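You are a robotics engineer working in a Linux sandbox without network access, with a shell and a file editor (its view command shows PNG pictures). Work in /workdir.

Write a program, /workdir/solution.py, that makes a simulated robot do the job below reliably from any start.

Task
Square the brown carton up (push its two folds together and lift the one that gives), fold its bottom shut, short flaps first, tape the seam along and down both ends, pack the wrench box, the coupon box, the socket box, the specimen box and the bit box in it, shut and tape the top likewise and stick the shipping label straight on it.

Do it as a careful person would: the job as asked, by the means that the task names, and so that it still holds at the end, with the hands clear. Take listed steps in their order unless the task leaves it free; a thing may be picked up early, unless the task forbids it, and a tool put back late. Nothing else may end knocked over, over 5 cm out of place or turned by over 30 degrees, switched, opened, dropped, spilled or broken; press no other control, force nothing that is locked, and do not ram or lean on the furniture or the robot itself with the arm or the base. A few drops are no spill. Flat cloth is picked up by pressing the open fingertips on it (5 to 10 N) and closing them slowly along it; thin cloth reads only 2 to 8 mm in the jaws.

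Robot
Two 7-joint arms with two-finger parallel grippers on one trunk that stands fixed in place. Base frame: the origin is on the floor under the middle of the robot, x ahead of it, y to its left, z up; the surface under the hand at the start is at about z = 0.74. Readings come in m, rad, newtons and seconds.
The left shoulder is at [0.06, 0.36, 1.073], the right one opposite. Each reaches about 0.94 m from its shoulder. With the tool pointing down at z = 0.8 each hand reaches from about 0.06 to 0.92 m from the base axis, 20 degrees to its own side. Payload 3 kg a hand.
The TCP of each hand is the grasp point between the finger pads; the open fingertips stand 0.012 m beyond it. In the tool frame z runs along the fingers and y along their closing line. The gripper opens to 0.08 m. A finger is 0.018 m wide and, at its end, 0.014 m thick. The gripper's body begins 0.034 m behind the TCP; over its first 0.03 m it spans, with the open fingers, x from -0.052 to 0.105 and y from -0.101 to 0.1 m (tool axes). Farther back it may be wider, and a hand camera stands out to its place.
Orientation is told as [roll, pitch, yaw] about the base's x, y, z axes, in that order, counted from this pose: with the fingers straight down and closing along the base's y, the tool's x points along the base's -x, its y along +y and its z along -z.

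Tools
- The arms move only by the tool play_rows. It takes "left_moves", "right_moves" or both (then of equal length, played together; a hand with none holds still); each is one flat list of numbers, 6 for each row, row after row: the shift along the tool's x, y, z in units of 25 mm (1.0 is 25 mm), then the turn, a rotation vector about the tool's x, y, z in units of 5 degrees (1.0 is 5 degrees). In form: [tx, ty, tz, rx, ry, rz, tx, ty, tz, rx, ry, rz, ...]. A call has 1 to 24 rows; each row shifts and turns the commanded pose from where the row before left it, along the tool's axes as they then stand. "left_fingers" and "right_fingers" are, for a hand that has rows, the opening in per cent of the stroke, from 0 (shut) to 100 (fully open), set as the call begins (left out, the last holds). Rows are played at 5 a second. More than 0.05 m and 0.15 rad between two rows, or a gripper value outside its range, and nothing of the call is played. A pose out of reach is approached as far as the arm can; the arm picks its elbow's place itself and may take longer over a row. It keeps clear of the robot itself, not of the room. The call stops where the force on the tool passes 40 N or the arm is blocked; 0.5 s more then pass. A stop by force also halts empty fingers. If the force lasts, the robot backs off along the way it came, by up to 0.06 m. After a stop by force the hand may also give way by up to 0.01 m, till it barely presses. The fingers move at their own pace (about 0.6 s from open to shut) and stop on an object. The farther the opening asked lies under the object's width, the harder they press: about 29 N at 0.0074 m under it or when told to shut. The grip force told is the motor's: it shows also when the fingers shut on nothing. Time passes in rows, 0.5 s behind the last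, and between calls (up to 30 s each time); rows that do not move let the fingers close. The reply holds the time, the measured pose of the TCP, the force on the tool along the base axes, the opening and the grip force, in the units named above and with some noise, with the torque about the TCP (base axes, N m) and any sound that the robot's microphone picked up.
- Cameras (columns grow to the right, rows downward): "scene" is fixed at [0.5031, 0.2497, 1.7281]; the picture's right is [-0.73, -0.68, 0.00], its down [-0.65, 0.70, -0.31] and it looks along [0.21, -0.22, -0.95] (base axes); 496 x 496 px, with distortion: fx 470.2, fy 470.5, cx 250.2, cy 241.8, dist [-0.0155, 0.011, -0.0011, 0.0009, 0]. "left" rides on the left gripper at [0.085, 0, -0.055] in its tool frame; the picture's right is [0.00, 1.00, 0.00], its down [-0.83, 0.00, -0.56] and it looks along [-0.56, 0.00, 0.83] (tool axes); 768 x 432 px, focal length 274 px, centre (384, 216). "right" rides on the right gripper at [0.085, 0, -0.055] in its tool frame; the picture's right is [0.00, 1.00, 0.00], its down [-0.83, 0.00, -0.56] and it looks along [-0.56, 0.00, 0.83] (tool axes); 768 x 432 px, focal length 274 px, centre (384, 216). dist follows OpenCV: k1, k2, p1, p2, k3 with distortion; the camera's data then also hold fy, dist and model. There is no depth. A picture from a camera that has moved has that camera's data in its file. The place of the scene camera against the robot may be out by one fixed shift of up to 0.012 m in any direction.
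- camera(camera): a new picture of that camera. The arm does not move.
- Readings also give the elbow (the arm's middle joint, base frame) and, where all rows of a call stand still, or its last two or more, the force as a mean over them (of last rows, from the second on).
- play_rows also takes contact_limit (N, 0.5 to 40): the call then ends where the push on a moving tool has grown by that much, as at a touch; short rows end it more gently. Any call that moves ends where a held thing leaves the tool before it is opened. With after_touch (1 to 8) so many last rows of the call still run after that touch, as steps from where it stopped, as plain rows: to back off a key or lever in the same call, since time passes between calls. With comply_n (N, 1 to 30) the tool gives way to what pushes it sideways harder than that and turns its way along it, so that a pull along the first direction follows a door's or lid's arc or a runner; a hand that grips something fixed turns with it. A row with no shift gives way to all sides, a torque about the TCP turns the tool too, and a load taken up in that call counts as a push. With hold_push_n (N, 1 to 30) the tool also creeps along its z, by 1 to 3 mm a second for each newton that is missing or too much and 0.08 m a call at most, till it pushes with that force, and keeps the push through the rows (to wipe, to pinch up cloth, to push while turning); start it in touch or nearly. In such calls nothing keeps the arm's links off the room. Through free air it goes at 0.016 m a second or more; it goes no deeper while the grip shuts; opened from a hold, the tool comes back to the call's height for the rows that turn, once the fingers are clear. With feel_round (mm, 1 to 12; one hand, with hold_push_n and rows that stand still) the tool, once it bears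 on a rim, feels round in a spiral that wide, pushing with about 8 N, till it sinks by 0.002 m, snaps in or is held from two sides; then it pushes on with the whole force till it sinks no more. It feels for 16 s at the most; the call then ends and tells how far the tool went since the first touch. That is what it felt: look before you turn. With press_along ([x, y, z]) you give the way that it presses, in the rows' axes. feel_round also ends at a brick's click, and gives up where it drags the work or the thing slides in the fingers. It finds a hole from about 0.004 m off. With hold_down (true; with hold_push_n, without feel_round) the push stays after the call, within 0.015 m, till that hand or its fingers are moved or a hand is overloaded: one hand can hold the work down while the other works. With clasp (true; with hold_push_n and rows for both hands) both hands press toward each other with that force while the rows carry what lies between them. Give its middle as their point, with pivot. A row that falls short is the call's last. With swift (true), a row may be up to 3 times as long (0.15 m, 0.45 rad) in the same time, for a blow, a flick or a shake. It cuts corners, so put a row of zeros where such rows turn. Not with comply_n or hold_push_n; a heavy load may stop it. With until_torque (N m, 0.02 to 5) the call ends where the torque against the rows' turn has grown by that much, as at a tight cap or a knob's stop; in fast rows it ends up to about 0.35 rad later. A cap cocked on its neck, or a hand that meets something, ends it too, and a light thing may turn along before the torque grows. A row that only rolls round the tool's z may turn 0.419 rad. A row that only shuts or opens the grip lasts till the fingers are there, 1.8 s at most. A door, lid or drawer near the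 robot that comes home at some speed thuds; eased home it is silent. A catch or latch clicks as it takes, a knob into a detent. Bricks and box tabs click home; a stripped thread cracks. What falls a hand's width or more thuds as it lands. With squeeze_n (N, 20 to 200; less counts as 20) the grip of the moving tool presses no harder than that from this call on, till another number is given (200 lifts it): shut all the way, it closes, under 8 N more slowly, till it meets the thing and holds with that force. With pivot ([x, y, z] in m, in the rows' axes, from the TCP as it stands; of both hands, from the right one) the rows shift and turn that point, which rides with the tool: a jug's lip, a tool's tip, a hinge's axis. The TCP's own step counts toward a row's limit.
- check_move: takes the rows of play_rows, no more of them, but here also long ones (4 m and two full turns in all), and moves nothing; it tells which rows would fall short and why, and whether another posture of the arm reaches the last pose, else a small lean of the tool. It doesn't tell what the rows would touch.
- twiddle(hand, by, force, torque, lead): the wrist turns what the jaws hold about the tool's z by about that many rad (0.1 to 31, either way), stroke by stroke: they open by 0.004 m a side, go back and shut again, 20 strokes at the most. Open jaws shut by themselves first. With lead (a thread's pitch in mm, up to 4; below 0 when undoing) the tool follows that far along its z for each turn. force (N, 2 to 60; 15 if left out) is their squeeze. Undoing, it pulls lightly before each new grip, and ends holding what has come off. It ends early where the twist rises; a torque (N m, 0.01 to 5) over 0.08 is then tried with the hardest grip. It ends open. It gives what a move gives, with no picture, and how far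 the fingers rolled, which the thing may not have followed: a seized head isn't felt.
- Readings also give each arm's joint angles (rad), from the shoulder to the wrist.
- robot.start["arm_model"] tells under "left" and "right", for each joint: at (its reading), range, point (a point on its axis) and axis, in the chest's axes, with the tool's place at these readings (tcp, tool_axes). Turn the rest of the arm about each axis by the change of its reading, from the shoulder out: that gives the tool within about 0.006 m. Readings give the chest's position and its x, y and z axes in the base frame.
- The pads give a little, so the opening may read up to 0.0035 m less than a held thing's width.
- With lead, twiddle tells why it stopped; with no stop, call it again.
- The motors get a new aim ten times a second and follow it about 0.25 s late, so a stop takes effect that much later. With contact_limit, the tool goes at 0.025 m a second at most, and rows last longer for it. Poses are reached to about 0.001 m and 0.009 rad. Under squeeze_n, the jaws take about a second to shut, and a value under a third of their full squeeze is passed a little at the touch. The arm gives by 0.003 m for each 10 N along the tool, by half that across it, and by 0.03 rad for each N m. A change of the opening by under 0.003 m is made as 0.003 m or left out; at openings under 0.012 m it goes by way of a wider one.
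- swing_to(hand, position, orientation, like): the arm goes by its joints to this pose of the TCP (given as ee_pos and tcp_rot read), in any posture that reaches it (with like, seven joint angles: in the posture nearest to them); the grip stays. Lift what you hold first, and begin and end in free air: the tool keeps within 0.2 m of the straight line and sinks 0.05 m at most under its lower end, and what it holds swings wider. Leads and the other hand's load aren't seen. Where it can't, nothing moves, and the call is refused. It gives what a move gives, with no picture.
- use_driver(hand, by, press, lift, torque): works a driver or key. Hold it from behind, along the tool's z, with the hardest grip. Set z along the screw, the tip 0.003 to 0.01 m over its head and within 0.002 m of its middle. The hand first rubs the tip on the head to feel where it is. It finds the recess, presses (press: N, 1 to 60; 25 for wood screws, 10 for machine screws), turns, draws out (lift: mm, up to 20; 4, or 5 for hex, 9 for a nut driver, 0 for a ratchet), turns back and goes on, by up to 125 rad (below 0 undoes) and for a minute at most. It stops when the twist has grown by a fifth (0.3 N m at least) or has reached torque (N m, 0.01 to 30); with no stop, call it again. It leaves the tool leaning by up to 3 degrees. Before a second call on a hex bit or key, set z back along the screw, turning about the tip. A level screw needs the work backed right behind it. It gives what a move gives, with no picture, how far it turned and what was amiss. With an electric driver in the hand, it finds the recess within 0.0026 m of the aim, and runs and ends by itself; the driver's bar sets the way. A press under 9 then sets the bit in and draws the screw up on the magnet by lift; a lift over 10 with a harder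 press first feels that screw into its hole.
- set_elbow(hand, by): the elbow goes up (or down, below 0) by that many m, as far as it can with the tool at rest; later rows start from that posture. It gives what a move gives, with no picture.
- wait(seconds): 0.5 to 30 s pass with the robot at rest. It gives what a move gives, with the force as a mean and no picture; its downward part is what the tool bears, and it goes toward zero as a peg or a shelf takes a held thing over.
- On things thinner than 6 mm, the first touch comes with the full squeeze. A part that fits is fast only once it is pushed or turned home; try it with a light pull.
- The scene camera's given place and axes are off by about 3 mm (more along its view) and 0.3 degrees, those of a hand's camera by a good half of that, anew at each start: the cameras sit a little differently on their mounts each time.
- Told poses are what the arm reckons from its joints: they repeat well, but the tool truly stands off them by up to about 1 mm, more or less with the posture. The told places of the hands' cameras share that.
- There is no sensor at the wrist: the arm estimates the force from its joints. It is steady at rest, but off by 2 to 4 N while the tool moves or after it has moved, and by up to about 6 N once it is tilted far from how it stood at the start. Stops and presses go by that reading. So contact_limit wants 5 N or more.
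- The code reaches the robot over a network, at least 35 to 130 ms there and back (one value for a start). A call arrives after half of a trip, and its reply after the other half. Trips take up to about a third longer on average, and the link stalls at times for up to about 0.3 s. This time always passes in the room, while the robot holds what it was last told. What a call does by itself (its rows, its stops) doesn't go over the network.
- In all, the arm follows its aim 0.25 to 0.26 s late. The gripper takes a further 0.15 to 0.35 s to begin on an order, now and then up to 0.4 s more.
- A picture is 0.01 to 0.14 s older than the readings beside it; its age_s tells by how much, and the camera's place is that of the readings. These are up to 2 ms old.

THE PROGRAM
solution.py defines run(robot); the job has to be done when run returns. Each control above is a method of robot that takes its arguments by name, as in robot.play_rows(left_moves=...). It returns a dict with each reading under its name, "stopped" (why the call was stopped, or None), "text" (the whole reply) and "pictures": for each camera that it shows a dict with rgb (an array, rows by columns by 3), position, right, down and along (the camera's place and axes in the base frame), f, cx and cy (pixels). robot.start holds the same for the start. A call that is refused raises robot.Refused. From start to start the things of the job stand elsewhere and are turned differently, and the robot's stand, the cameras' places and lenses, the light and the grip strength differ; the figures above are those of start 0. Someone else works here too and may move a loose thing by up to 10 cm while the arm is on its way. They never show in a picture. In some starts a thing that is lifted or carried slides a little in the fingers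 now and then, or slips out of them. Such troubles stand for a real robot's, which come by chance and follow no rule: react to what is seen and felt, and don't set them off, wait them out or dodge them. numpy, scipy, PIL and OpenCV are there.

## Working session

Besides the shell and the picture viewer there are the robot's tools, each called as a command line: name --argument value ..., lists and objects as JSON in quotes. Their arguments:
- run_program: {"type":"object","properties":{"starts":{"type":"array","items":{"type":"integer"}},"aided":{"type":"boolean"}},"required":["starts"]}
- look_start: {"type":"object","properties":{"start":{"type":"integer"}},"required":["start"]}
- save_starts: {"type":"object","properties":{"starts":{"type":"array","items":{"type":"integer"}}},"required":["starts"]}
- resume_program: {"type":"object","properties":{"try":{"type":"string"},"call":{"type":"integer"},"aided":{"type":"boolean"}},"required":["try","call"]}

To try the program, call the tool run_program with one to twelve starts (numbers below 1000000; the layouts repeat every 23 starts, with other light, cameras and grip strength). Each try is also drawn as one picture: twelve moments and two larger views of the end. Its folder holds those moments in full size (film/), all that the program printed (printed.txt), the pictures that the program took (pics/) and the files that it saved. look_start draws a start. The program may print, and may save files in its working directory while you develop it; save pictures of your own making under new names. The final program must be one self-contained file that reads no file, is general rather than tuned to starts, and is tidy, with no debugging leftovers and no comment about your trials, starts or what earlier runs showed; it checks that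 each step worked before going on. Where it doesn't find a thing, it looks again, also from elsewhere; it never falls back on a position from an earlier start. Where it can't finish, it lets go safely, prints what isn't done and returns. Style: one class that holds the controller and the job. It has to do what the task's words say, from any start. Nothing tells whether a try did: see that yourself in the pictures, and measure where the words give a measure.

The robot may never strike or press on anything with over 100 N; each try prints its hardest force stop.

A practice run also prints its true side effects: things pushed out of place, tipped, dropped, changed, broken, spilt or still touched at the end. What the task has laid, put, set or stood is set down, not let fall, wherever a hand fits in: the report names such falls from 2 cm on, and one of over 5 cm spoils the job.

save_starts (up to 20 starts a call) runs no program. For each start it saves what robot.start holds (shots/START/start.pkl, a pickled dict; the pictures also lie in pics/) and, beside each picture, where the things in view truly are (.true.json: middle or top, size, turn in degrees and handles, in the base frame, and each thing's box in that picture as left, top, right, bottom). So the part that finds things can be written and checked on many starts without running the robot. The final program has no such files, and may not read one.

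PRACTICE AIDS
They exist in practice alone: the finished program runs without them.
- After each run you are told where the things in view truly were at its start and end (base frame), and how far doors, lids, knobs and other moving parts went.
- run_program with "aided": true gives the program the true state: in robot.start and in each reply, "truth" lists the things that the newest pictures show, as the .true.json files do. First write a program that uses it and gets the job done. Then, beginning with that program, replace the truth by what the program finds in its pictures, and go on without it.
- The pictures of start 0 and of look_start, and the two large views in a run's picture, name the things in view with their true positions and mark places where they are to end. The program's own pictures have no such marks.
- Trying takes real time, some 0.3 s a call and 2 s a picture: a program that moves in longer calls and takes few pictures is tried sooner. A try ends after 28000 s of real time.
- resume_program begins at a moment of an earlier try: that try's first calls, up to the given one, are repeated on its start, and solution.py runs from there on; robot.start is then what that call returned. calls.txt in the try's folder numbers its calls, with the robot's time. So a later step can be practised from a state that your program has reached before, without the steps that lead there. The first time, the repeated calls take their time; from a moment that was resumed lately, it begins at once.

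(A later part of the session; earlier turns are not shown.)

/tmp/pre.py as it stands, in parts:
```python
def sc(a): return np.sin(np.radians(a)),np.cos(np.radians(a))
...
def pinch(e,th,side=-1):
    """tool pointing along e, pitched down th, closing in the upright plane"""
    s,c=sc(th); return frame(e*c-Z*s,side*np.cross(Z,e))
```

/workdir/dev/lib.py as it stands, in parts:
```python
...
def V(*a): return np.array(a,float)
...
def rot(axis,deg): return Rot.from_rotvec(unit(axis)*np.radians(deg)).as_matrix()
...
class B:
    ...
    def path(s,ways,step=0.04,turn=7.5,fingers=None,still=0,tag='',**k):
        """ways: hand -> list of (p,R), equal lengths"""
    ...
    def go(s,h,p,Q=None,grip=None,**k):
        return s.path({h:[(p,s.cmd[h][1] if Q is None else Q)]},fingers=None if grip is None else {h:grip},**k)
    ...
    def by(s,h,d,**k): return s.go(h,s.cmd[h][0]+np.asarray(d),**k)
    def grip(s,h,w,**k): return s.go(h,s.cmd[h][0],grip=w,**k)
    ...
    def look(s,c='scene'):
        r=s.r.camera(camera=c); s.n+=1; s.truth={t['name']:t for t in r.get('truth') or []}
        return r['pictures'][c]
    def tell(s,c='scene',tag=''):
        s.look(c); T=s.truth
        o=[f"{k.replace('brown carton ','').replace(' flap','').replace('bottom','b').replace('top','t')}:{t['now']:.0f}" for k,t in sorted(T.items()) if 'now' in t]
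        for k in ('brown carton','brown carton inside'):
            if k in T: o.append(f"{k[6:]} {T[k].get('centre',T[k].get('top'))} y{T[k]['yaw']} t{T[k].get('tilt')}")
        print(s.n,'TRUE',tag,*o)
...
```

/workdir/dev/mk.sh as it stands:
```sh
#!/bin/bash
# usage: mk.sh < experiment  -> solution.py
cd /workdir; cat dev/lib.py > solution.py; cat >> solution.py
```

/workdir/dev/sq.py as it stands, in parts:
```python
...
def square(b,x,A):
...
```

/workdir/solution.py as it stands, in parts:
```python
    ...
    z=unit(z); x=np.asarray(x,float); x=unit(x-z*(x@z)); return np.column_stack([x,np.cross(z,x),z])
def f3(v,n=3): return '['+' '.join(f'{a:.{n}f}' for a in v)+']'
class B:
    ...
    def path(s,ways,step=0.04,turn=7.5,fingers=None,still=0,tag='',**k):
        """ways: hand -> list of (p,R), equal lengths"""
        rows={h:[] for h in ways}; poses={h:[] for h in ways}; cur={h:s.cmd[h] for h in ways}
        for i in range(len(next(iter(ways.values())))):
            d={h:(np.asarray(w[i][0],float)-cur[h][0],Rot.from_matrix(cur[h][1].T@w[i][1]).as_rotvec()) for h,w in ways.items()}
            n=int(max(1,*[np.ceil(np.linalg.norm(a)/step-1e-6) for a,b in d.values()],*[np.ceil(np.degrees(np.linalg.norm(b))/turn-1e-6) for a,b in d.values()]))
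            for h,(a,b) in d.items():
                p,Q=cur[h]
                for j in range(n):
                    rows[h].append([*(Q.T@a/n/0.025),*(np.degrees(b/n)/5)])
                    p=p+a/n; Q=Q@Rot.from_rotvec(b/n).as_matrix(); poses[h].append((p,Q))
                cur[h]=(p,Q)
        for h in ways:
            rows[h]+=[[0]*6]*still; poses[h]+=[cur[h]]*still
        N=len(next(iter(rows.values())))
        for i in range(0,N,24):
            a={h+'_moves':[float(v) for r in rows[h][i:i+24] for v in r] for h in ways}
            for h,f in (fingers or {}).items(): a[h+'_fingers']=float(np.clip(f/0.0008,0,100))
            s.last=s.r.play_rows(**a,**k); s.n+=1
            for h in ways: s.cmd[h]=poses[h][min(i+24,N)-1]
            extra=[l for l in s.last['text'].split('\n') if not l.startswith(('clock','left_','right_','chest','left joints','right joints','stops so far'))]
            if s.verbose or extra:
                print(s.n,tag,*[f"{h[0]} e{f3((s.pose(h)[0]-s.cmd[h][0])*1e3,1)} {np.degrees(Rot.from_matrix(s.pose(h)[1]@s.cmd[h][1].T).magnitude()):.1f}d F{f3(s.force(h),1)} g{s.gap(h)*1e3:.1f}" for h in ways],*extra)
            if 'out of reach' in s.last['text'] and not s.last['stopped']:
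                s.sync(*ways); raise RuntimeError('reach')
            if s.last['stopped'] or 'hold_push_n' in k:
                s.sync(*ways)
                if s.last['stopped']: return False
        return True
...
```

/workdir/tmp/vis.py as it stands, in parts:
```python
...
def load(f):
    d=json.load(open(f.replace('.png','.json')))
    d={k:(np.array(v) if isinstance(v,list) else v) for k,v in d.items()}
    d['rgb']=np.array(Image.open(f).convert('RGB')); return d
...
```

View /workdir/tmp/m.png

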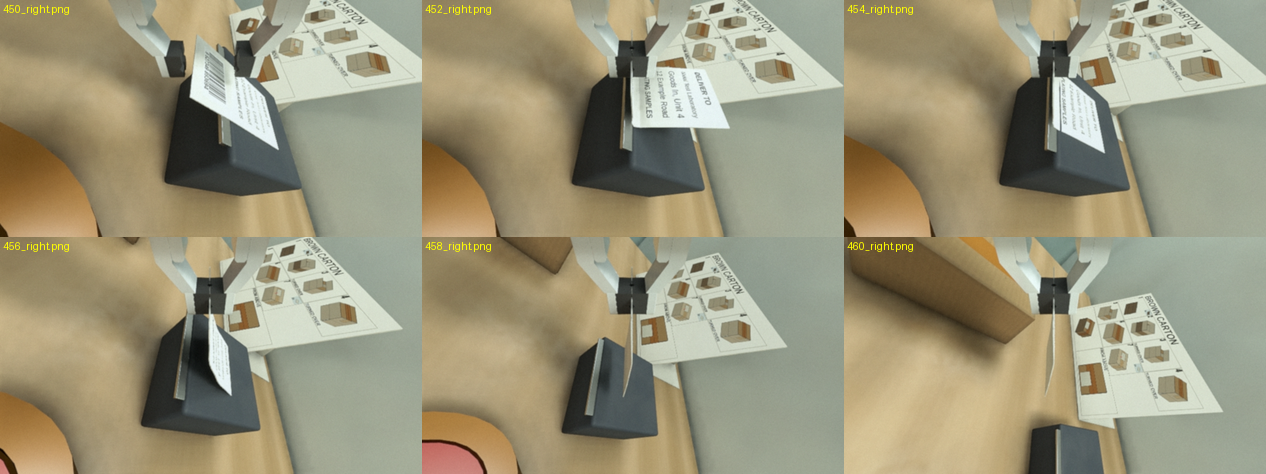

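```bash
cd /workdir; (cat /tmp/pre.py; cat <<'EOF'
def run(robot):
    b=B(robot)
    c=V(0.893,-0.345,0.815); e=X; th=45; Q=pinch(e,th)
    p=c-0.0167*e-(0.016+0.012)*Q[:,2]
    def lab(): b.look(R); t=b.truth.get('shipping label') or {}; print(t.get('centre'),t.get('yaw'),t.get('tilt'),t.get('foot_top_z'))
    b.go(R,p-0.06*e+0.12*Z,Q,grip=0.056); b.go(R,p-0.03*Q[:,2],still=2)
    b.go(R,p,step=0.01,still=2)
    b.grip(R,0,still=3); lab()
    b.by(R,V(0.01,0,0.06),step=0.01); b.by(R,V(-0.03,0,0.08)); lab()
    W=rot(Z,1); e=W@X; c=V(0.6825,-0.0597,0.8425)+0.037*W@Y; Q=pinch(e,th); far=c+0.05*e
    def at(a,r): s,k=sc(a); return far-r*k*e+r*s*Z-0.012*Q[:,2],Q
    b.go(R,at(50,0.083)[0]+0.05*Z,Q); b.go(R,at(50,0.083)[0]+0.004*Z,step=0.01,still=2); lab()
    b.path({R:[at(a,r) for a,r in ((50,0.083),(40,0.0825),(30,0.082))]},step=0.005,still=2); lab()
    b.path({R:[at(a,r) for a,r in ((20,0.081),(9,0.079))]},step=0.005,still=2); lab()
    b.by(R,V(0.004,0,0.005),grip=0.014,still=3); lab()
    b.by(R,V(-0.02,0,0.002),step=0.004,still=2); lab()
    b.by(R,V(-0.03,0,0.01),step=0.004,still=2); lab()
    b.by(R,V(-0.0,0,0.06),still=2); lab(); b.tell()
EOF
) | dev/mk.sh
```

```text
(no output)
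```

resume_program --try "038_start9" --call 367 --aided true

```text
start 9: the program ran to its end; ended at 809 s after 24 calls; force stops 0; side effects: none; picture: runs/044_start9/film.png
truly, at the start (base frame, m): brown carton middle [0.72, -0.01, 0.742], turned -90.0 degrees; wrench box middle [0.755, 0.295, 0.751], turned 1.0 degrees; brown carton inside top [0.678, -0.01, 0.818], turned -90.0 degrees; coupon box middle [0.71, 0.195, 0.752], turned -92.0 degrees; socket box middle [0.625, 0.195, 0.756], turned -87.0 degrees; specimen box middle [0.79, 0.195, 0.755], turned -86.0 degrees; bit box middle [0.87, 0.195, 0.754], turned -93.0 degrees; shipping label middle [0.893, -0.345, 0.815], turned -90.0 degrees; brown carton back bottom flap middle [0.634, -0.16, 0.751], turned to 0.0 degrees (shut 90.0, open 0.0); brown carton back wall middle [0.72, -0.16, 0.751], turned to 178.0 degrees (shut 90.0, open 0.0); brown carton left bottom flap middle [0.638, 0.02, 0.748], turned to 0.0 degrees (shut 90.0, open 0.0); brown carton front bottom flap middle [0.634, -0.01, 0.742], turned to 0.0 degrees (shut 90.0, open 0.0); brown carton left wall middle [0.72, 0.02, 0.748], turned to 2.0 degrees (shut 90.0, open 0.0); brown carton back top flap middle [0.806, -0.16, 0.751], turned to 0.0 degrees (shut 90.0, open 0.0)
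truly, at the end (base frame, m): brown carton middle [0.679, 0.017, 0.79], turned 1.0 degrees; shipping label middle [0.682, -0.023, 0.84], turned -88.0 degrees; brown carton left top flap middle [0.613, -0.061, 0.834], turned to 89.9 degrees (shut 90.0, open 0.0); brown carton front top flap middle [0.68, -0.021, 0.838], turned to 90.2 degrees (shut 90.0, open 0.0); brown carton back top flap middle [0.683, -0.098, 0.838], turned to 90.1 degrees (shut 90.0, open 0.0); brown carton left wall middle [0.575, -0.063, 0.79], turned to 89.5 degrees (shut 90.0, open 0.0); brown carton right top flap middle [0.75, -0.058, 0.834], turned to 89.8 degrees (shut 90.0, open 0.0); brown carton front bottom flap middle [0.68, -0.021, 0.742], turned to 90.0 degrees (shut 90.0, open 0.0); brown carton right wall middle [0.788, -0.057, 0.79], turned to 89.5 degrees (shut 90.0, open 0.0)
truly, parts that move: brown carton back bottom flap turns from 90 (shut) to 0 (open) degrees: 0 at the start, 0 to 0 on the way, 0 at the end; brown carton back wall turns from 90 (shut) to 0 (open) degrees: 178 at the start, 90.5 to 178 on the way, 90.5 at the end; brown carton left bottom flap turns from 90 (shut) to 0 (open) degrees: 0 at the start, 0 to 0 on the way, 0 at the end; brown carton front bottom flap turns from 90 (shut) to 0 (open) degrees: 0 at the start, 0 to 90 on the way, 90 at the end; brown carton left wall turns from 90 (shut) to 0 (open) degrees: 2 at the start, 2 to 89.5 on the way, 89.5 at the end; brown carton back top flap turns from 90 (shut) to 0 (open) degrees: 0 at the start, 0 to 90.1 on the way, 90.1 at the end; brown carton front top flap turns from 90 (shut) to 0 (open) degrees: 90.2 at the start, 90.2 to 90.2 on the way, 90.2 at the end; brown carton left top flap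 turns from 90 (shut) to 0 (open) degrees: 89.9 at the start, 89.9 to 89.9 on the way, 89.9 at the end
1  r e[0.6 -0.9 -0.7] 0.4d F[-1.5 -1.2 2.9] g55.8
2  r e[0.4 -0.7 -0.4] 0.4d F[0.6 0.4 2.1] g55.8
3  r e[0.9 0.3 0.3] 0.4d F[-1.7 -2.0 3.6] g55.8
4  r e[2.5 -0.3 2.9] 0.5d F[3.2 -1.4 5.3] g0.4
[0.902, -0.345, 0.827] -90.0 0 [0.815, 0.839]
6  r e[0.6 0.2 0.7] 0.3d F[-1.9 0.4 3.0] g0.4
7  r e[0.9 -0.1 -0.1] 0.2d F[-1.1 -0.3 1.8] g0.4
[0.867, -0.345, 0.937] -90.0 53 [0.898, 0.976]
9  r e[-0.6 0.2 1.5] 0.3d F[-1.0 -1.4 3.0] g0.4
10  r e[0.1 -0.4 1.6] 0.2d F[-0.2 0.2 3.3] g0.4
[0.7, -0.023, 0.882] -89.0 52 [0.844, 0.921]
12  r e[0.3 -0.5 1.4] 0.2d F[-0.6 1.0 2.3] g0.4
[0.692, -0.023, 0.867] -89.0 32 [0.84, 0.894]
14  r e[-0.1 0.0 1.5] 0.2d F[1.0 -0.4 3.1] g0.4
[0.688, -0.022, 0.853] -89.0 3 [0.84, 0.866]
16  r e[-0.3 -0.5 1.2] 0.2d F[-1.2 0.5 1.6] g14.4
[0.686, -0.023, 0.854] -88.0 19 [0.84, 0.869]
18  r e[0.2 0.4 1.4] 0.2d F[-0.5 0.6 2.1] g14.4
[0.682, -0.023, 0.84] -88.0 0 [0.84, 0.84]
20  r e[0.3 0.3 1.2] 0.2d F[-1.0 0.9 3.0] g14.4
[0.682, -0.023, 0.84] -88.0 0 [0.84, 0.84]
22  r e[0.3 0.0 0.8] 0.2d F[-0.7 -0.1 2.7] g14.4
[0.682, -0.023, 0.84] -88.0 0 [0.84, 0.84]
24 TRUE  back t:90 front b:90 front t:90 left t:90 left wall:90 right t:90 right wall:90 carton [0.679, 0.017, 0.79] y1.0 t90
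```

```bash
cd /workdir; python3 dev/sheet.py last 3 0.55 right
```

```text
/workdir/runs/044_start9 9 (1266, 711)
```

View /workdir/tmp/m.png

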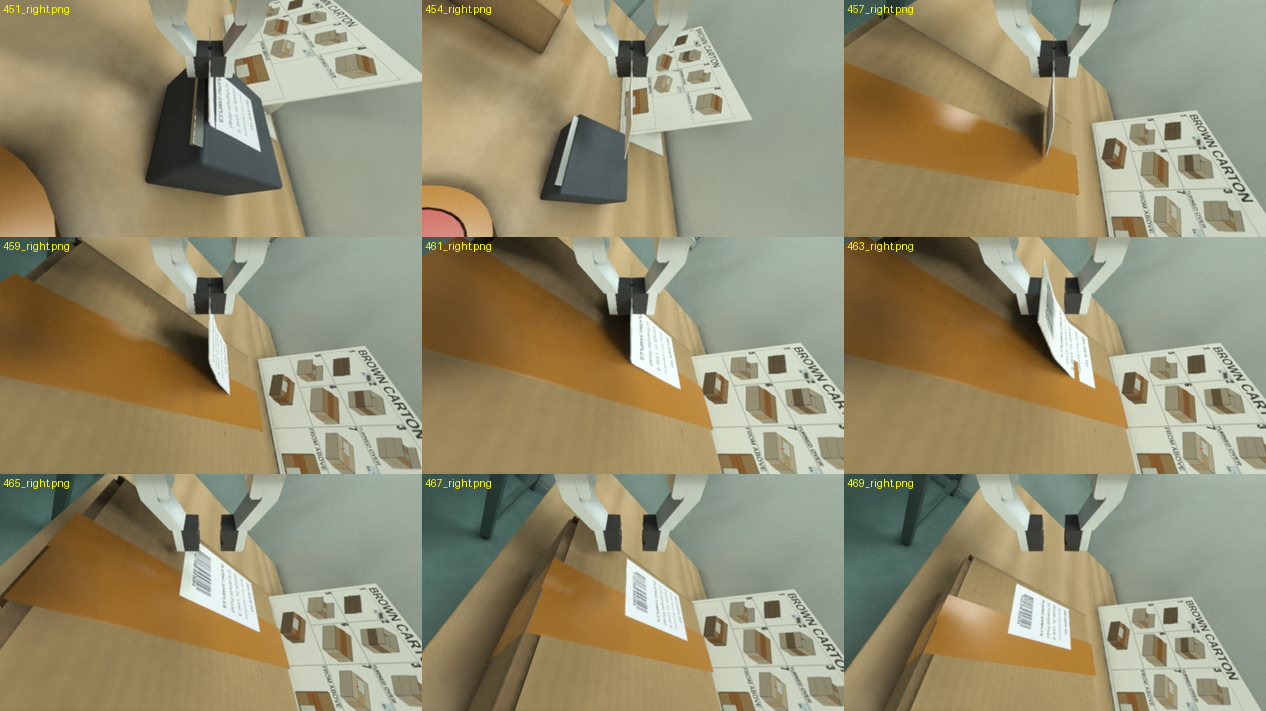

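```bash
cd /workdir; for r in 009 013 015 016 021 023 024 025 026 027; do echo "######## $r"; awk '/^def run/{p=1} p' runs/${r}_start9/solution.py 2>/dev/null | cut -c1-260; done
```

```text
######## 009
def run(robot):
    b=B(robot); b.verbose=False
    x=0.7205
    def tip(y,z,side,t):
        t=np.radians(t); Q=frame(V(0,-side*np.sin(t),-np.cos(t)),side*Y)
        return V(x,y,z)-Q@V(-0.009,0,0.012),Q
    b.by(R,V(0,-0.002,-0.001))
    b.by(L,V(0,0.012,0.04)); b.by(L,V(0,0.1,0.1)); b.tell(); print(b.force(R))
    By=-0.042-0.105
    def corner(phi):
        s,c=np.sin(np.radians(phi)),np.cos(np.radians(phi))
        return By-0.15*c+0.001,0.7435+0.15*s-0.001
    def arc(a0,a1):
        A_=np.linspace(a0,a1,int(abs(a1-a0)/2)+1)[1:]
        b.path({R:[tip(*corner(a),-1,7) for a in A_]},still=2)
    a=90
    for top in (105,112,119,126,133):
        arc(a,top); b.tell(tag=f'top {top}'); print(b.force(R))
        arc(top,65); b.tell(tag='back'); a=65
######## 013
def run(robot):
    b=B(robot); x=0.682; A=0.085; C=A-0.36; tl,tr=7,10
    def state(phi,press):
        s,c=sc(phi); yc=C+0.004+0.13*np.clip((phi-15)/75,0,1)
        pr=tip(x,yc,0.747,-1,tr)
        pts=[pr[0]+pr[1]@V(*p) for p in ((-0.05,0,-0.045),(-0.05,0,-0.08))]
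        Cy=max([yc+0.003*s]+[p[1]+(0.0035-(p[2]-0.7435)*c)/s for p in pts])
        a=V(0,Cy+0.15+0.21*c,0.7435+0.21*s); d=unit(V(0,Cy,0.7435)-a); a=a+d*press
        return tip(x,a[1],a[2],1,tl+13*np.clip((phi-20)/70,0,1)),pr,Cy
    for a0,a1,p0,p1 in ((20,30,0.009,0.007),(30,40,0.007,0.006),(40,50,0.006,0.005),(50,60,0.005,0.005),(60,70,0.005,0.004),(70,80,0.004,0.004),(80,92,0.004,0.003)):
        n=int((a1-a0)/2.5)+1; S=[state(a,p) for a,p in zip(np.linspace(a0,a1,n)[1:],np.linspace(p0,p1,n)[1:])]
        ok=b.path({L:[s[0] for s in S],R:[s[1] for s in S]},still=2); b.tell(R)
        if not ok: break
    b.look()
######## 015
def run(robot):
    b=B(robot); b.verbose=False
    QL,QR=frame(-Z,Y),frame(-Z,-Y); x,y=0.653,-0.059; H=0.9085
    b.go2((V(x,y+0.2,1.03),QL),(V(x,y-0.2,1.03),QR),fingers={L:0.03,R:0.03})
    b.go(R,V(x,y-0.13,0.975)); b.verbose=True
    b.go(R,V(x,y-0.09,0.975),step=0.005,still=2); b.tell(R)
    b.go(R,V(x,y-0.14,0.975),step=0.01,still=2); b.tell(R)
    b.go(L,V(x,y+0.14,0.975))
    for d,z in ((0.115,0.965),(0.09,0.96),(0.07,0.958),(0.14,0.96)):
        b.go2((V(x,y+d,z),QL),(V(x,y-d,z),QR),step=0.005,still=2); b.tell(R)
    b.go2((V(x,y+0.2,1.03),QL),(V(x,y-0.2,1.03),QR)); b.tell()
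######## 016
def run(robot):
    b=B(robot)
    c=V(0.652,-0.053,0.9085); e=rot(Z,3)@Y
    fold(b,c,e,0.105,[(0,0.1,-0.03),(0,0.055,-0.01)])
    for a0,a1,r0,r1 in ((0,60,0.055,0.045),(60,90,0.045,0.04),(90,105,0.04,0.038),(105,118,0.038,0.036)):
        fold(b,c,e,0.105,arc(a0,a1,r0,r1,0.001),still=2); b.tell()
    fold(b,c,e,0.105,[(90,0.036,-0.03)],step=0.01,still=2); b.tell()
    b.go2(*[(b.cmd[h][0]+V(0,s*0.1,0.08),b.cmd[h][1]) for h,s in ((L,1),(R,-1))]); b.tell()
######## 021
def run(robot):
    b=B(robot); b.verbose=False
    b.go2((V(0.6,0.25,1.05),frame(-Z,Y)),(V(0.66,-0.42,1.0),frame(-Z,-Y)))
    def view(p,at,up):
        a=unit(at-p); x=unit(np.asarray(up)-a*(a@up)); Q=frame(a*0.83+x*0.56,x*0.83-a*0.56)
        b.go(R,p-Q@V(0.085,0,-0.055),Q,still=2); b.look(R)
    view(V(0.76,-0.49,0.94),V(0.78,-0.485,0.76),-X)
    view(V(0.84,-0.52,0.89),V(0.85,-0.49,0.76),-X)
    view(V(0.78,-0.62,0.87),V(0.80,-0.49,0.77),-Y)
    print(b.truth.get('red tape gun'))
######## 023
def run(robot):
    b=B(robot)
    cx,cy,top=0.676,-0.05,0.9155; xf=cx+0.1085; r=0.012
    def ys(x): return cy+(x-cx)*0.033
    QL=rpy(0,-15,0); pl=V(0.615,ys(0.615),top+0.014)
    b.go2((pl+0.09*Z,QL),work(xf+r+0.02,ys(xf),0.96,0),fingers={L:0.05})
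    b.go2((pl-0.003*Z,QL),work(xf+r+0.02,ys(xf),top-0.06,0),step=0.015,still=3); b.tell(L); print(tq(b,R))
    def mv(x,z,psi,**k):
        b.go(R,*work(x,ys(x),z,psi),step=0.005,turn=3,still=3,**k); print('   ',tq(b,R),f3(b.force(L),1))
    for d in (0.004,0,-0.004,-0.008): mv(xf+r+d,top-0.06,0)
    b.tell()
    for z in (0.04,0.02,0.005): mv(xf+r-0.008,top-z,0)
    b.tell(); print(list(b.truth))
    for a in (30,60,90): mv(xf+(r-0.006+a/90*0.004)*sc(a)[1],top+(r-0.006+a/90*0.004)*sc(a)[0],0)
    b.tell(L)
    for x in (0.02,0.05): mv(xf-x,top+r-0.002,5)
    b.tell(L); b.tell(); print(list(b.truth))
######## 024
def run(robot):
    b=B(robot)
    cx,cy,top=0.673,-0.051,0.9155; xf=cx+0.1085; xn=cx-0.1085; r=0.012
    def ys(x): return cy+(x-cx)*0.033
    b.cmd[R]=work(0.7345,-0.05+0.0585*0.033,top+r-0.002,5)
    def mv(x,z,psi,**k):
        b.go(R,*work(x,ys(x),z,psi),step=0.005,turn=3,still=3,**k); print('   ',tq(b,R),f3(b.force(L),1))
    b.by(L,0.03*Z); b.tell()
    p,Q=onlong(V(cx,cy+0.075,0.912),Y,90,0.02,45,0.004)
    b.go(L,V(0.6,0.1,1.0)); b.go(L,p+V(0,0.05,0.05),Q,grip=0.08); b.go(L,p+0.01*Z); b.go(L,p,step=0.005,still=2)
    for x,psi in ((0.68,-5),(0.62,-20),(xn,-35)): mv(x,top+r-0.003,psi)
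    b.tell()
    for a in (30,60,90): mv(xn-(r-0.003)*sc(a)[0],top+(r-0.003)*sc(a)[1],-35-a/6)
    for z in (0.03,0.07): mv(xn-r+0.004,top-z,-50)
    b.tell()
    for psi in (-42,-36,-30,-24,-18):
        s,c=sc(psi); mv(xn-max(r,0.0114*s+0.0244*c)+0.004,top-0.07,psi)
    b.tell()
######## 025
def run(robot):
    b=B(robot)
    b.by(L,V(0,0.05,0.05))
    view(b,L,(0.47,0.10,0.93),(0.55,-0.05,0.87),-X)
    b.by(R,V(-0.03,0,0),step=0.01); b.look(L)
    b.by(R,V(-0.03,-0.2,0.05)); b.look(L)
    view(b,L,(0.44,0.0,0.95),(0.565,-0.05,0.88),-X)
    b.go(L,V(0.62,0.05,1.05),frame(-Z,Y)); b.go(L,V(0.77,0.05,1.0),frame(-Z,X)); b.look(L)
######## 026
def run(robot):
    b=B(robot)
    cx,cy,top=0.673,-0.051,0.9155; xf=cx+0.1085; xn=cx-0.1085; r=0.012
    def ys(x): return cy+(x-cx)*0.033
    b.cmd[R]=work(xn,ys(xn),top+r-0.003,-35)
    def mv(x,z,psi,**k):
        b.go(R,*work(x,ys(x),z,psi),step=0.005,turn=3,still=2,tag=f'{x-xn:.3f} {z-top:.3f} {psi}',**k); print('   ',tq(b,R),f3(b.force(L),1))
    for a in (30,60,90): mv(xn-(r-0.005)*sc(a)[0],top+(r-0.005)*sc(a)[1],-35-a/3)
    for z in (0.02,0.04,0.06): mv(xn-r+0.006,top-z,-65)
    b.tell()
    mv(xn-r-0.005,top-0.065,-65); mv(xn-r-0.01,top-0.11,-60)
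    for psi in (-50,-42,-34,-26):
        s,c=sc(psi); mv(xn-(0.103*s+0.059*c+0.053)-0.008,top-0.11,psi)
    b.tell()
######## 027
def run(robot):
    b=B(robot)
    cx,cy,top=0.673,-0.051,0.9155; xf=cx+0.1085; xn=cx-0.1085; r=0.012
    def ys(x): return cy+(x-cx)*0.033
    b.cmd[R]=work(xn,ys(xn),top+r-0.003,-35)
    b.by(L,-0.003*Z)
    def mv(x,z,psi,**k):
        b.go(R,*work(x,ys(x),z,psi),step=0.005,turn=3,still=2,tag=f'{x-xn:.3f} {z-top:.3f} {psi}',**k); print('   ',tq(b,R),f3(b.force(L),1))
    for a in (30,60,90): mv(xn-(r-0.002)*sc(a)[0],top-0.002+(r-0.002)*sc(a)[1],-35-a/3)
    mv(xn-r+0.001,top-0.012,-65)
    for z in (0.02,0.04,0.065): mv(xn-r+0.003,top-z,-65)
    b.tell()
    for k in range(1,9): mv(xn-r-0.012*k,top-0.065,-65+5*k)
    b.by(R,V(0,-0.2,0.05)); b.by(L,V(0,0.05,0.05))
    view(b,L,(0.44,0.0,0.95),(0.565,-0.05,0.88),-X)
```

View /workdir/tmp/scenes.png

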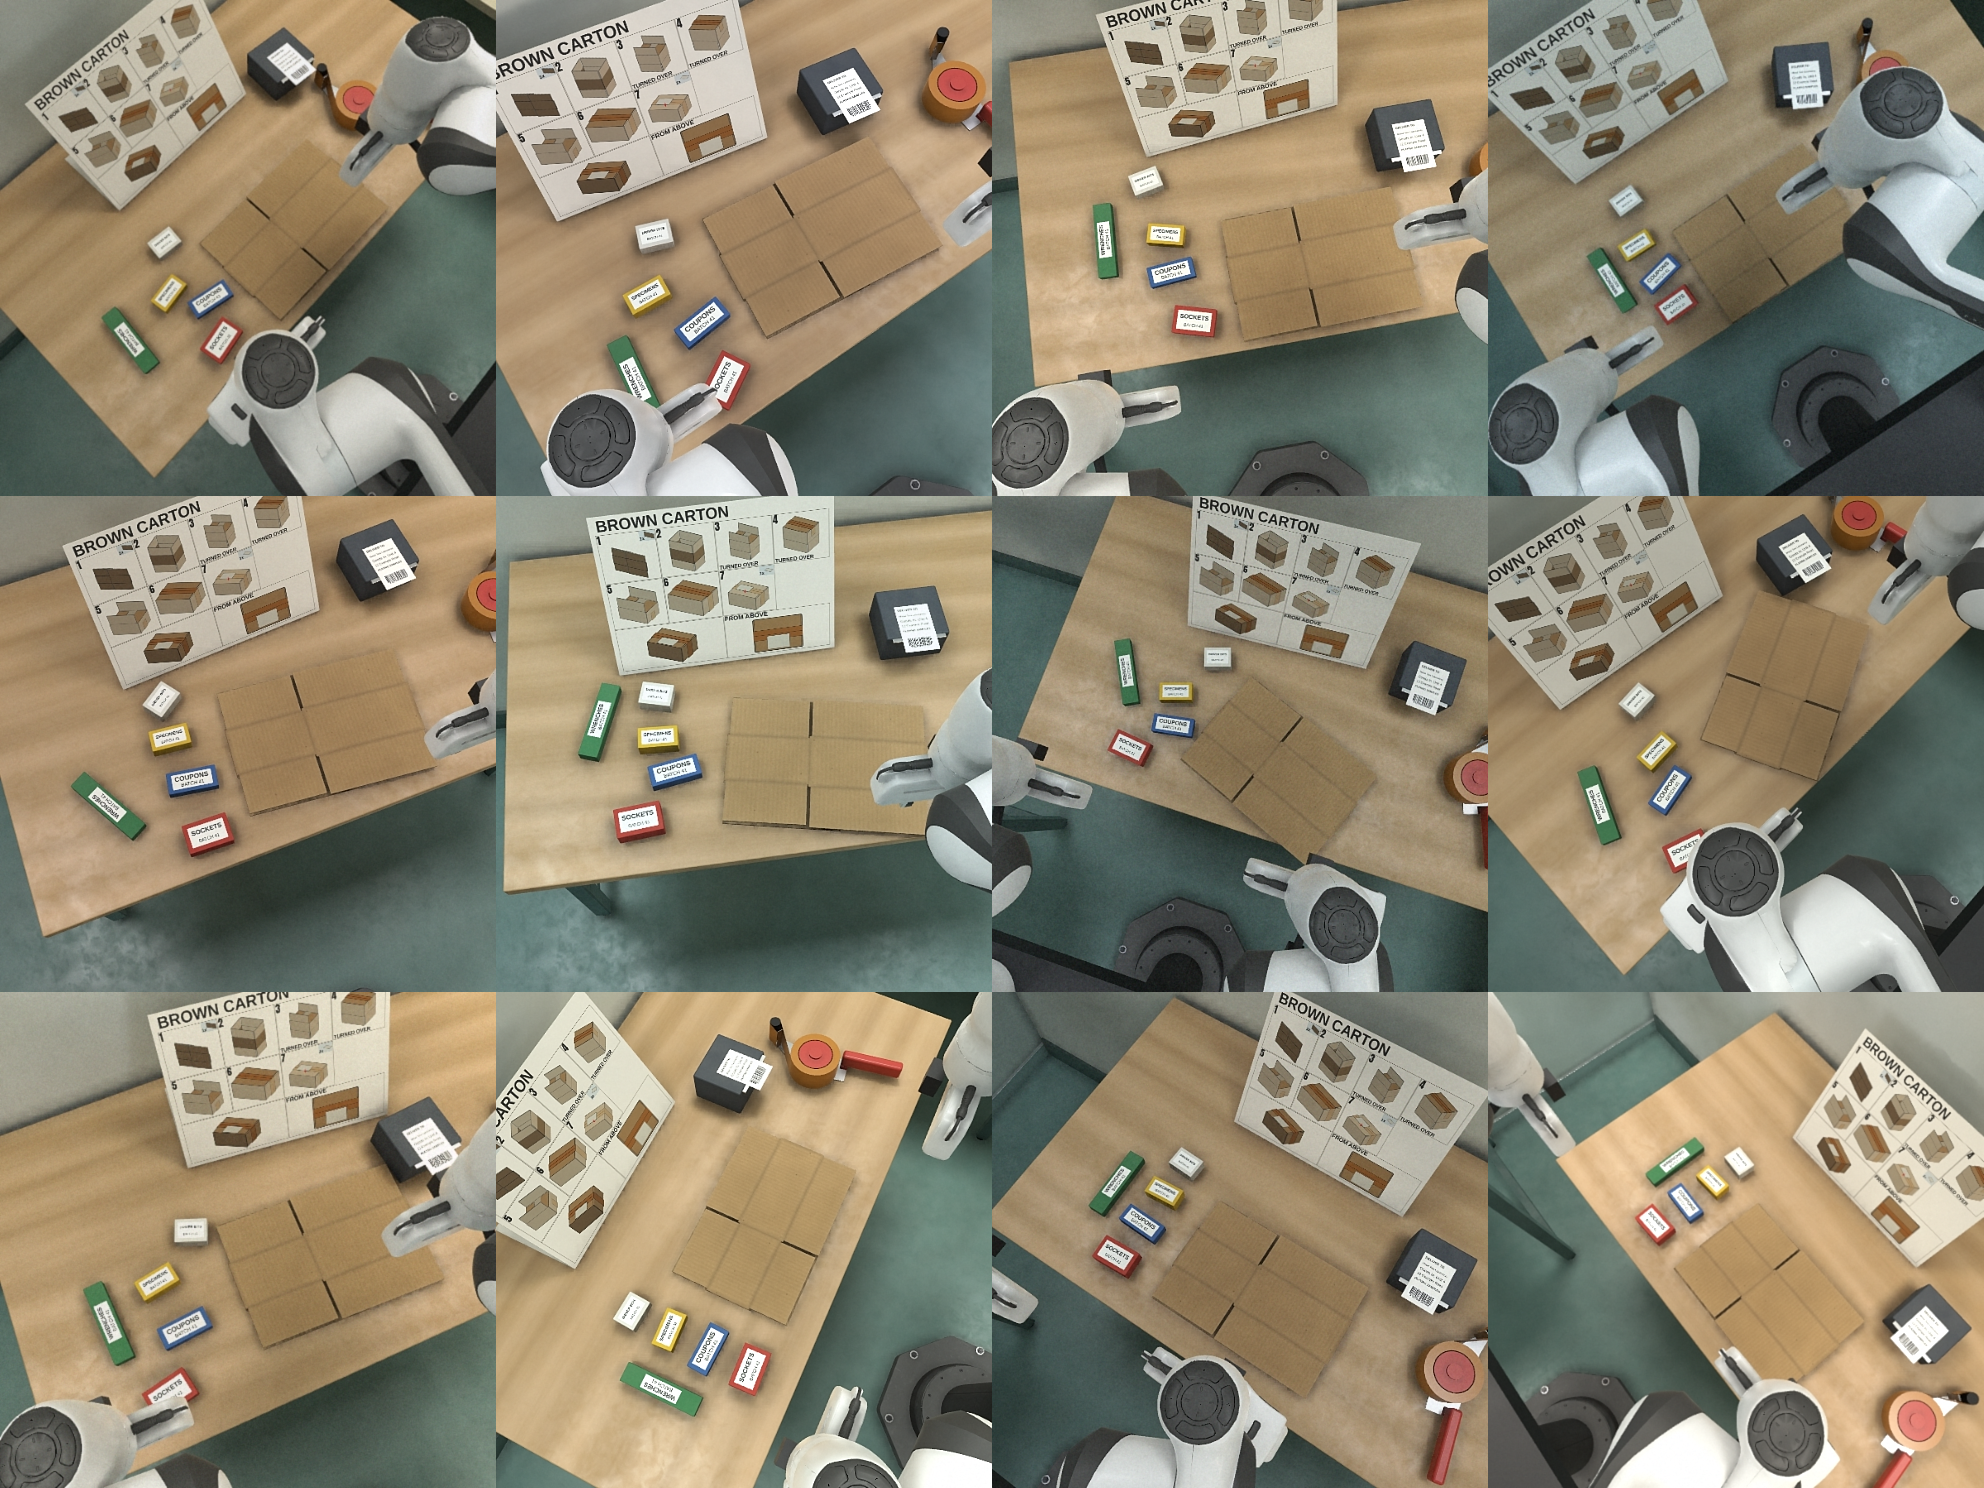

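```bash
cd /workdir; python3 - <<'EOF'
import pickle,json
for i in (0,1,2,3,5,9,14):
    s=pickle.load(open(f'shots/{i}/start.pkl','rb'))
    print(i,s['chest position'],s['chest axes'][0],[k for k in s['pictures']['left'] if k!='rgb'] if i==0 else '', 'dist' in s['pictures']['left'],'dist' in s['pictures']['scene'],s['pictures']['left']['rgb'].shape,s['left_ee_pos'],s['right_ee_pos'],s['left_tcp_rot'])
import glob
for f in ['runs/038_start9/pics','runs/029_start9/pics','runs/014_start9/pics']:
    g=sorted(glob.glob(f+'/*.true.json'))
    print(f,len(g))
print(json.dumps(json.load(open('shots/0/pics/000_scene.true.json'))['things'])[:2500])
EOF
ls runs/044_start9 runs/044_start9/pics | head -30
```

```text
0 [-0.0, 0.0002, 1.0732] [1.0, 0.0, 0.0] ['position', 'right', 'down', 'along', 'f', 'cx', 'cy', 'age_s'] False True (432, 768, 3) [0.5025, 0.2144, 0.9971] [0.6174, -0.193, 1.0012] [0.0, 0.0, 0.002]
1 [0.0, -0.0, 1.0731] [1.0, 0.0, 0.0]  False True (432, 768, 3) [0.5629, 0.318, 0.9756] [0.5526, -0.1919, 1.0799] [0.0, 0.0, 0.0]
2 [-0.0001, 0.0, 1.0731] [1.0, 0.0, 0.0]  False True (432, 768, 3) [0.4863, 0.278, 1.0099] [0.6386, -0.2304, 1.0621] [-0.002, 0.0, 0.001]
3 [-0.0001, 0.0002, 1.0728] [1.0, 0.0, 0.0]  False True (432, 768, 3) [0.6086, 0.279, 1.0245] [0.6683, -0.1711, 1.0706] [0.0, 0.0, -0.002]
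5 [-0.0, 0.0001, 1.073] [1.0, 0.0, 0.0]  False True (432, 768, 3) [0.3407, 0.6721, 0.9899] [0.5163, -0.1792, 1.0183] [-0.002, 0.0, 0.002]
9 [-0.0001, 0.0001, 1.0729] [1.0, 0.0, 0.0]  False True (432, 768, 3) [0.494, 0.2811, 0.9859] [0.515, -0.2349, 1.0634] [0.0, 0.0, -0.002]
14 [-0.0001, 0.0, 1.073] [1.0, 0.0, 0.0]  False True (432, 768, 3) [0.4926, 0.1962, 1.0313] [0.5111, -0.1559, 1.0108] [0.0, 0.0, -0.002]
runs/038_start9/pics 0
runs/029_start9/pics 0
runs/014_start9/pics 0
[{"name": "brown carton", "centre": [0.681, -0.005, 0.742], "size": [0.21, 0.096, 0.004], "yaw": -91.0, "tilt": 0, "foot_top_z": [0.74, 0.743], "box": [222, 220, 302, 298]}, {"name": "wrench box", "centre": [0.759, 0.342, 0.751], "size": [0.15, 0.036, 0.022], "yaw": -6.0, "tilt": 0, "foot_top_z": [0.74, 0.762], "box": [102, 306, 160, 374]}, {"name": "brown carton inside", "top": [0.639, -0.004, 0.818], "size": [0.198, 0.138], "yaw": -91.0}, {"name": "coupon box", "centre": [0.698, 0.168, 0.752], "size": [0.09, 0.04, 0.024], "yaw": -103.0, "tilt": 0, "foot_top_z": [0.74, 0.764], "box": [187, 279, 234, 320]}, {"name": "socket box", "centre": [0.621, 0.214, 0.756], "size": [0.08, 0.052, 0.032], "yaw": -81.0, "tilt": 0, "foot_top_z": [0.74, 0.772], "box": [200, 316, 243, 364]}, {"name": "specimen box", "centre": [0.769, 0.22, 0.755], "size": [0.072, 0.04, 0.03], "yaw": -82.0, "tilt": 0, "foot_top_z": [0.74, 0.77], "box": [150, 274, 188, 314]}, {"name": "bit box", "centre": [0.856, 0.149, 0.754], "size": [0.06, 0.045, 0.028], "yaw": -96.0, "tilt": 0, "foot_top_z": [0.74, 0.768], "box": [147, 226, 183, 261]}, {"name": "shipping label", "centre": [0.939, -0.351, 0.815], "size": [0.064, 0.1, 0.0], "yaw": -96.0, "tilt": 0, "foot_top_z": [0.814, 0.816], "box": [267, 43, 316, 85]}, {"name": "brown carton back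 bottom flap", "centre": [0.593, -0.154, 0.751], "handles": [[0.563, -0.187, 0.751]], "moves": "turns", "axis": [-0.01, -1.0, 0.0], "pivot": [0.631, -0.154, 0.751], "now": 0.0, "shut_open": [90.0, 0.0], "box": [303, 185, 388, 270]}, {"name": "brown carton back wall", "centre": [0.679, -0.155, 0.751], "moves": "turns", "axis": [-1.0, 0.01, 0.0], "pivot": [0.678, -0.26, 0.749], "now": 178.0, "shut_open": [90.0, 0.0], "box": [269, 158, 364, 248]}, {"name": "brown carton back top flap", "centre": [0.766, -0.156, 0.751], "handles": [[0.795, -0.156, 0.751]], "moves": "turns", "axis": [0.01, 1.0, 0.0], "pivot": [0.728, -0.155, 0.751], "now": 0.0, "shut_open": [90.0, 0.0], "box": [246, 139, 331, 218]}, {"name": "brown carton front bottom flap", "centre": [0.595, -0.004, 0.742], "handles": [[0.566, 0.031, 0.742]], "moves": "turns", "axis": [0.01, 1.0, 0.0], "pivot": [0.633, -0.004, 0.742], "now": 0.0, "shut_open": [90.0, 0.0], "box": [256, 248, 343, 321]}, {"name": "brown carton left bottom flap", "centre": [0.599, 0.026, 0.748], "handles": [[0.569, 0.003, 0.749]], "moves": "turns", "axis": [-0.01, -1.0, 0.03], "pivot": [0.637, 0.026, 0.748], "now": 0.0, "shut_open": [90.
runs/044_start9:
calls.txt
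film
film.png
pics
printed.txt
solution.py

runs/044_start9/pics:
446_scene.json
446_scene.png
451_right.json
451_right.png
454_right.json
454_right.png
457_right.json
457_right.png
459_right.json
459_right.png
461_right.json
461_right.png
463_right.json
463_right.png
465_right.json
465_right.png
467_right.json
467_right.png
469_right.json
469_right.png
470_scene.json
```

```bash
mkdir -p /workdir/src; cd /workdir/src; cat > a_geom.py <<'EOF'
"""Squares up a flat carton, packs it, tapes it and labels it with two arms.

Poses are 4 x 4 matrices in the base frame; lengths are in metres, angles in
degrees. Two-handed moves are planned for the left hand in the carton's frame
and mirrored for the right.
"""
import itertools

import cv2
import numpy as np
from scipy.spatial.transform import Rotation

LEFT, RIGHT = "left", "right"
HANDS = (LEFT, RIGHT)
X, Y, Z = np.eye(3)
MIRROR = np.diag([1.0, -1.0, 1.0, 1.0])


class Trouble(Exception):
    """A step did not go as it should."""


def shift(x=0.0, y=0.0, z=0.0):
    pose = np.eye(4)
    pose[:3, 3] = x, y, z
    return pose


def turn(axis, angle):
    pose = np.eye(4)
    pose[:3, :3] = Rotation.from_rotvec(axis * np.radians(angle)).as_matrix()
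    return pose


def aim(z, x):
    """The orientation with these z and x axes."""
    pose = np.eye(4)
    pose[:3, :3] = np.column_stack([x, np.cross(z, x), z])
    return pose


def place(x, y, yaw):
    """The frame of a thing on the table; its origin is at floor height."""
    return shift(x, y) @ turn(Z, yaw)


def mirror(pose):
    return MIRROR @ pose @ MIRROR


def apply(pose, points):
    return np.asarray(points) @ pose[:3, :3].T + pose[:3, 3]


def yaw_of(pose):
    return np.degrees(np.arctan2(pose[1, 0], pose[0, 0]))


def sin_cos(angle):
    return np.sin(np.radians(angle)), np.cos(np.radians(angle))


def difference(a, b):
    """The shift (base axes) and the rotation vector (a's axes) from a to b."""
    return b[:3, 3] - a[:3, 3], Rotation.from_matrix(a[:3, :3].T @ b[:3, :3]).as_rotvec()


def apart(a, b):
    """The distance and the angle between two poses."""
    step, twist = difference(a, b)
    return np.linalg.norm(step), np.degrees(np.linalg.norm(twist))


def near(a, b, distance, angle):
    return bool(np.all(np.less_equal(apart(a, b), (distance, angle))))


def between(a, b, part):
    step, twist = difference(a, b)
    pose = shift(*step * part) @ a
    pose[:3, :3] = a[:3, :3] @ Rotation.from_rotvec(twist * part).as_matrix()
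    return pose


def sweep(start, end, step=6.0):
    """Evenly spaced angles after start, up to end."""
    return np.linspace(start, end, int(abs(end - start) / step) + 2)[1:]


def patch(frame, xs, ys, z):
    """Points that cover a level rectangle."""
    grid = [np.linspace(low, high, int((high - low) / 0.006) + 2) for low, high in (xs, ys)]
    return apply(frame, [(x, y, z) for x, y in itertools.product(*grid)])


def room(frame, blocks, points):
    """The least distance from the points to blocks given by their corners in a frame."""
    local = apply(np.linalg.inv(frame), points)
    least = np.inf
    for low, high in blocks:
        out = np.maximum(np.subtract(low, local), np.subtract(local, high))
        signed = np.linalg.norm(np.maximum(out, 0), axis=1) + np.minimum(out.max(axis=1), 0)
        least = min(least, signed.min(initial=np.inf))
    return least


def rectangle(half_x, half_y, z):
    """The edges of a level rectangle, each as (axis it runs along, offset, from, to, height)."""
    return pair(0, half_y, half_x, z) + pair(1, half_x, half_y, z)


def pair(axis, offset, half_length, z):
    return [(axis, side * offset, -half_length, half_length, z) for side in (-1, 1)]


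# The hand, named after the side that its camera is on when it points down.
CAMERA_BEHIND = aim(-Z, -X)
CAMERA_OUTSIDE = aim(-Z, Y)
TIP, FINGER_HALF, FINGER_THICK, OPEN = 0.012, 0.009, 0.014, 0.08
TIP_EDGES = [(-FINGER_HALF, 0, TIP), (FINGER_HALF, 0, TIP)]
SHOULDER = {LEFT: np.array([0.06, 0.36, 1.073]), RIGHT: np.array([0.06, -0.36, 1.073])}

# The carton: half sizes between the creases and over the board, and the heights
# of its upper face when it stands on its open top flaps and on its shut bottom.
TABLE = 0.74
BOARD = 0.0035
HALF_L, HALF_W, FLAP = 0.105, 0.075, 0.075
OUTER_L, OUTER_W, HALF_TUBE = HALF_L + BOARD, HALF_W + BOARD, 0.123
LEFT_FOLD, RIGHT_FOLD = HALF_L, -HALF_L - 2 * HALF_W
BOTTOM_FACE, TOP_FACE = 0.9155, 0.8425
WORKPLACE = place(0.672, -0.065, 0)

# The tape gun's frame is at its roller, with x pointing away from the handle.
GUN_HEIGHT, ROLLER, ROLL, HUB, ROLL_TOP = 0.769, 0.012, 0.053, 0.036, 0.796
ROLL_AT, HANDLE_Y, HANDLE_ENDS = (-0.103, 0.059), 0.0316, (-0.295, -0.165)
GUN_GRIP = shift(-0.182, HANDLE_Y) @ CAMERA_BEHIND

# The label's frame is at its middle, with x pointing into the feeder.
LABEL_HEIGHT, LABEL_HALF, LABEL_HINGE = 0.815, (0.05, 0.032), -0.0167

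# Each box: its size, then where it is let go in the carton (along, to which side,
# on what height).
BOXES = {
    "wrench": ((0.15, 0.036, 0.022), (0.02, -1, 0.747)),
    "coupon": ((0.09, 0.04, 0.024), (-0.047, 1, 0.747)),
    "socket": ((0.08, 0.052, 0.032), (0.048, 1, 0.747)),
    "specimen": ((0.072, 0.04, 0.03), (-0.014, -1, 0.769)),
    "bit": ((0.06, 0.045, 0.028), (0.05, 1, 0.779)),
}
EOF
cat > b_motion.py <<'EOF'


class Packer:
    """Controls the robot and does the job."""

    def __init__(self, robot):
        self.robot = robot
        self.reading = robot.start
        self.told = {hand: self.pose(hand) for hand in HANDS}
        self.carton = None
        self.gun = None
        self.label = None
        self.boxes = {}

    # Moving

    def pose(self, hand):
        pose = shift(*self.reading[hand + "_ee_pos"])
        pose[:3, :3] = Rotation.from_euler("xyz", self.reading[hand + "_tcp_rot"]).as_matrix()
        return pose @ CAMERA_BEHIND

    def gap(self, hand):
        return self.reading[hand + "_finger_gap"]

    def move(self, ways, step=0.04, swing=7.5, fingers=None, settle=0, **options):
        """Lead each hand through its poses, by at most step and swing a row."""
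        tracks = {hand: [self.told[hand]] for hand in ways}
        for goals in zip(*ways.values()):
            legs = [(track, track[-1], goal) for track, goal in zip(tracks.values(), goals)]
            spans = np.array([apart(start, goal) for _, start, goal in legs]) / (step, swing)
            count = max(1, int(np.ceil(spans.max() - 1e-6)))
            for track, start, goal in legs:
                track += [between(start, goal, (i + 1) / count) for i in range(count)]
        for track in tracks.values():
            track += [track[-1]] * settle
        rows = len(next(iter(tracks.values()))) - 1
        for first in range(0, rows, 24):
            self.play({hand: track[first:first + 25] for hand, track in tracks.items()},
                      fingers, options)

    def play(self, tracks, fingers, options):
        call = dict(options)
        for hand, track in tracks.items():
            rows = []
            for start, goal in zip(track, track[1:]):
                step, twist = difference(start, goal)
                rows += [*(step @ start[:3, :3] / 0.025), *(np.degrees(twist) / 5)]
            call[hand + "_moves"] = [float(value) for value in rows]
            if fingers is not None:
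                call[hand + "_fingers"] = float(np.clip(100 * fingers / OPEN, 0, 100))
        self.reading = self.robot.play_rows(**call)
        stopped = self.reading["stopped"]
        for hand, track in tracks.items():
            cut_short = stopped or f"{hand} hand out of reach" in self.reading["text"]
            self.told[hand] = self.pose(hand) if cut_short else track[-1]
        if stopped:
            raise Trouble(f"the move was stopped: {stopped}")
        for hand, track in tracks.items():
            if not near(self.told[hand], track[-1], 0.004, 3):
                raise Trouble(f"the {hand} hand fell short of its pose")

    def go(self, hand, *poses, **options):
        self.move({hand: poses}, **options)

    def go_by(self, hand, x, y, z, **options):
        self.go(hand, shift(x, y, z) @ self.told[hand], **options)

    def go_both(self, frame, poses, **options):
        self.move({LEFT: [frame @ pose for pose in poses],
                   RIGHT: [frame @ mirror(pose) for pose in poses]}, **options)

    def spread(self, out, up):
        self.move({LEFT: [shift(0, out, up) @ self.told[LEFT]],
                   RIGHT: [shift(0, -out, up) @ self.told[RIGHT]]})

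    def set_fingers(self, hand, gap):
        self.go_by(hand, 0, 0, 0, fingers=gap, settle=3)

    def wait(self, seconds):
        self.reading = self.robot.wait(seconds=seconds)

    @staticmethod
    def within_reach(hand, pose):
        wrist = apply(pose, (0, 0, -0.2104)) - SHOULDER[hand]
        along = wrist @ pose[:3, 2]
        return np.hypot(np.sqrt(wrist @ wrist - along ** 2) - 0.088, along) < 0.703

    @staticmethod
    def hand_room(pose, gap, points):
        """How near the hand comes to the points."""
        blocks = [((-0.026, -0.101, -0.11), (0.026, 0.101, -0.034)),
                  ((-0.052, -0.03, -0.082), (0.11, 0.03, -0.045)),
                  ((-0.045, -0.045, -0.3), (0.045, 0.045, -0.11))]
        for side in (-1, 1):
            for thick, low, high in ((FINGER_THICK, -0.008, TIP), (0.025, -0.034, -0.008)):
                inner, outer = sorted((side * gap / 2, side * (gap / 2 + thick)))
                blocks.append(((-FINGER_HALF, inner, low), (FINGER_HALF, outer, high)))
        return room(pose, blocks, points)

    @staticmethod
    def leaning(tilt):
        """The left hand pointing down and inward, its camera outside."""
        return turn(X, -tilt) @ CAMERA_OUTSIDE

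    @staticmethod
    def on_flap(hinge, out, angle, radius, hand, tips, press=0.0, inside=False):
        """The pose in which the tips bear on a flap that is folded inward by the angle."""
        sin, cos = sin_cos(angle)
        normal, along = out * cos + Z * sin, Z * cos - out * sin
        if inside:
            normal = -normal
        tips = apply(hand, tips)
        clear = (0 if inside else BOARD) - press - (tips @ normal).min()
        return shift(*hinge + normal * clear + along * (radius - (tips @ along).mean())) @ hand

    def on_long_flap(self, face, angle, radius, tilt, press=0.0, inside=False):
        hinge = np.array([0, HALF_W, face - BOARD])
        return self.on_flap(hinge, Y, angle, radius, self.leaning(tilt), TIP_EDGES, press, inside)
EOF
cat > c_vision.py <<'EOF'

    # Seeing

    def look(self, camera):
        return self.robot.camera(camera=camera)["pictures"][camera]

    def fit_carton(self, state, guess, views, span):
        raise NotImplementedError

    def find_boxes(self, views, names):
        raise NotImplementedError

    def find_gun(self, views):
        raise NotImplementedError

    def find_label(self, views):
        raise NotImplementedError

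    def find_carton(self, state, height):
        """Look at the carton from both sides, the hands open at this height."""
        frame = place(*self.carton[:2, 3], 0)
        self.go_both(frame, [shift(0, 0.16, height) @ CAMERA_OUTSIDE], fingers=OPEN, settle=2)
        self.carton = self.fit_carton(state, self.carton, [self.look(hand) for hand in HANDS], 0.04)

    def survey(self):
        overlook = shift(0.58, 0.24, 1.03) @ turn(Y, -10) @ CAMERA_BEHIND
        self.go_both(np.eye(4), [overlook], fingers=OPEN, settle=2)
        views = [self.look(camera) for camera in (LEFT, RIGHT, "scene")]
        self.carton = self.fit_carton("flat", place(0.72, -0.01, 0), views, 0.16)
        self.boxes = self.find_boxes(views, BOXES)
        self.gun = self.find_gun(views)
        self.label = self.find_label(views)

    def clutter(self, without=None):
        """Points on the tops of the things that stand round the carton."""
        parts = [patch(frame, (-length / 2, length / 2), (-width / 2, width / 2), TABLE + height)
                 for name, (frame, (length, width, height)) in self.boxes.items()
                 if name != without]
        roll = patch(np.eye(4), (-ROLL, ROLL), (-ROLL, ROLL), ROLL_TOP)
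        roll = roll[np.hypot(roll[:, 0], roll[:, 1]) < ROLL + 0.002]
        parts += [apply(self.gun @ shift(*ROLL_AT), roll),
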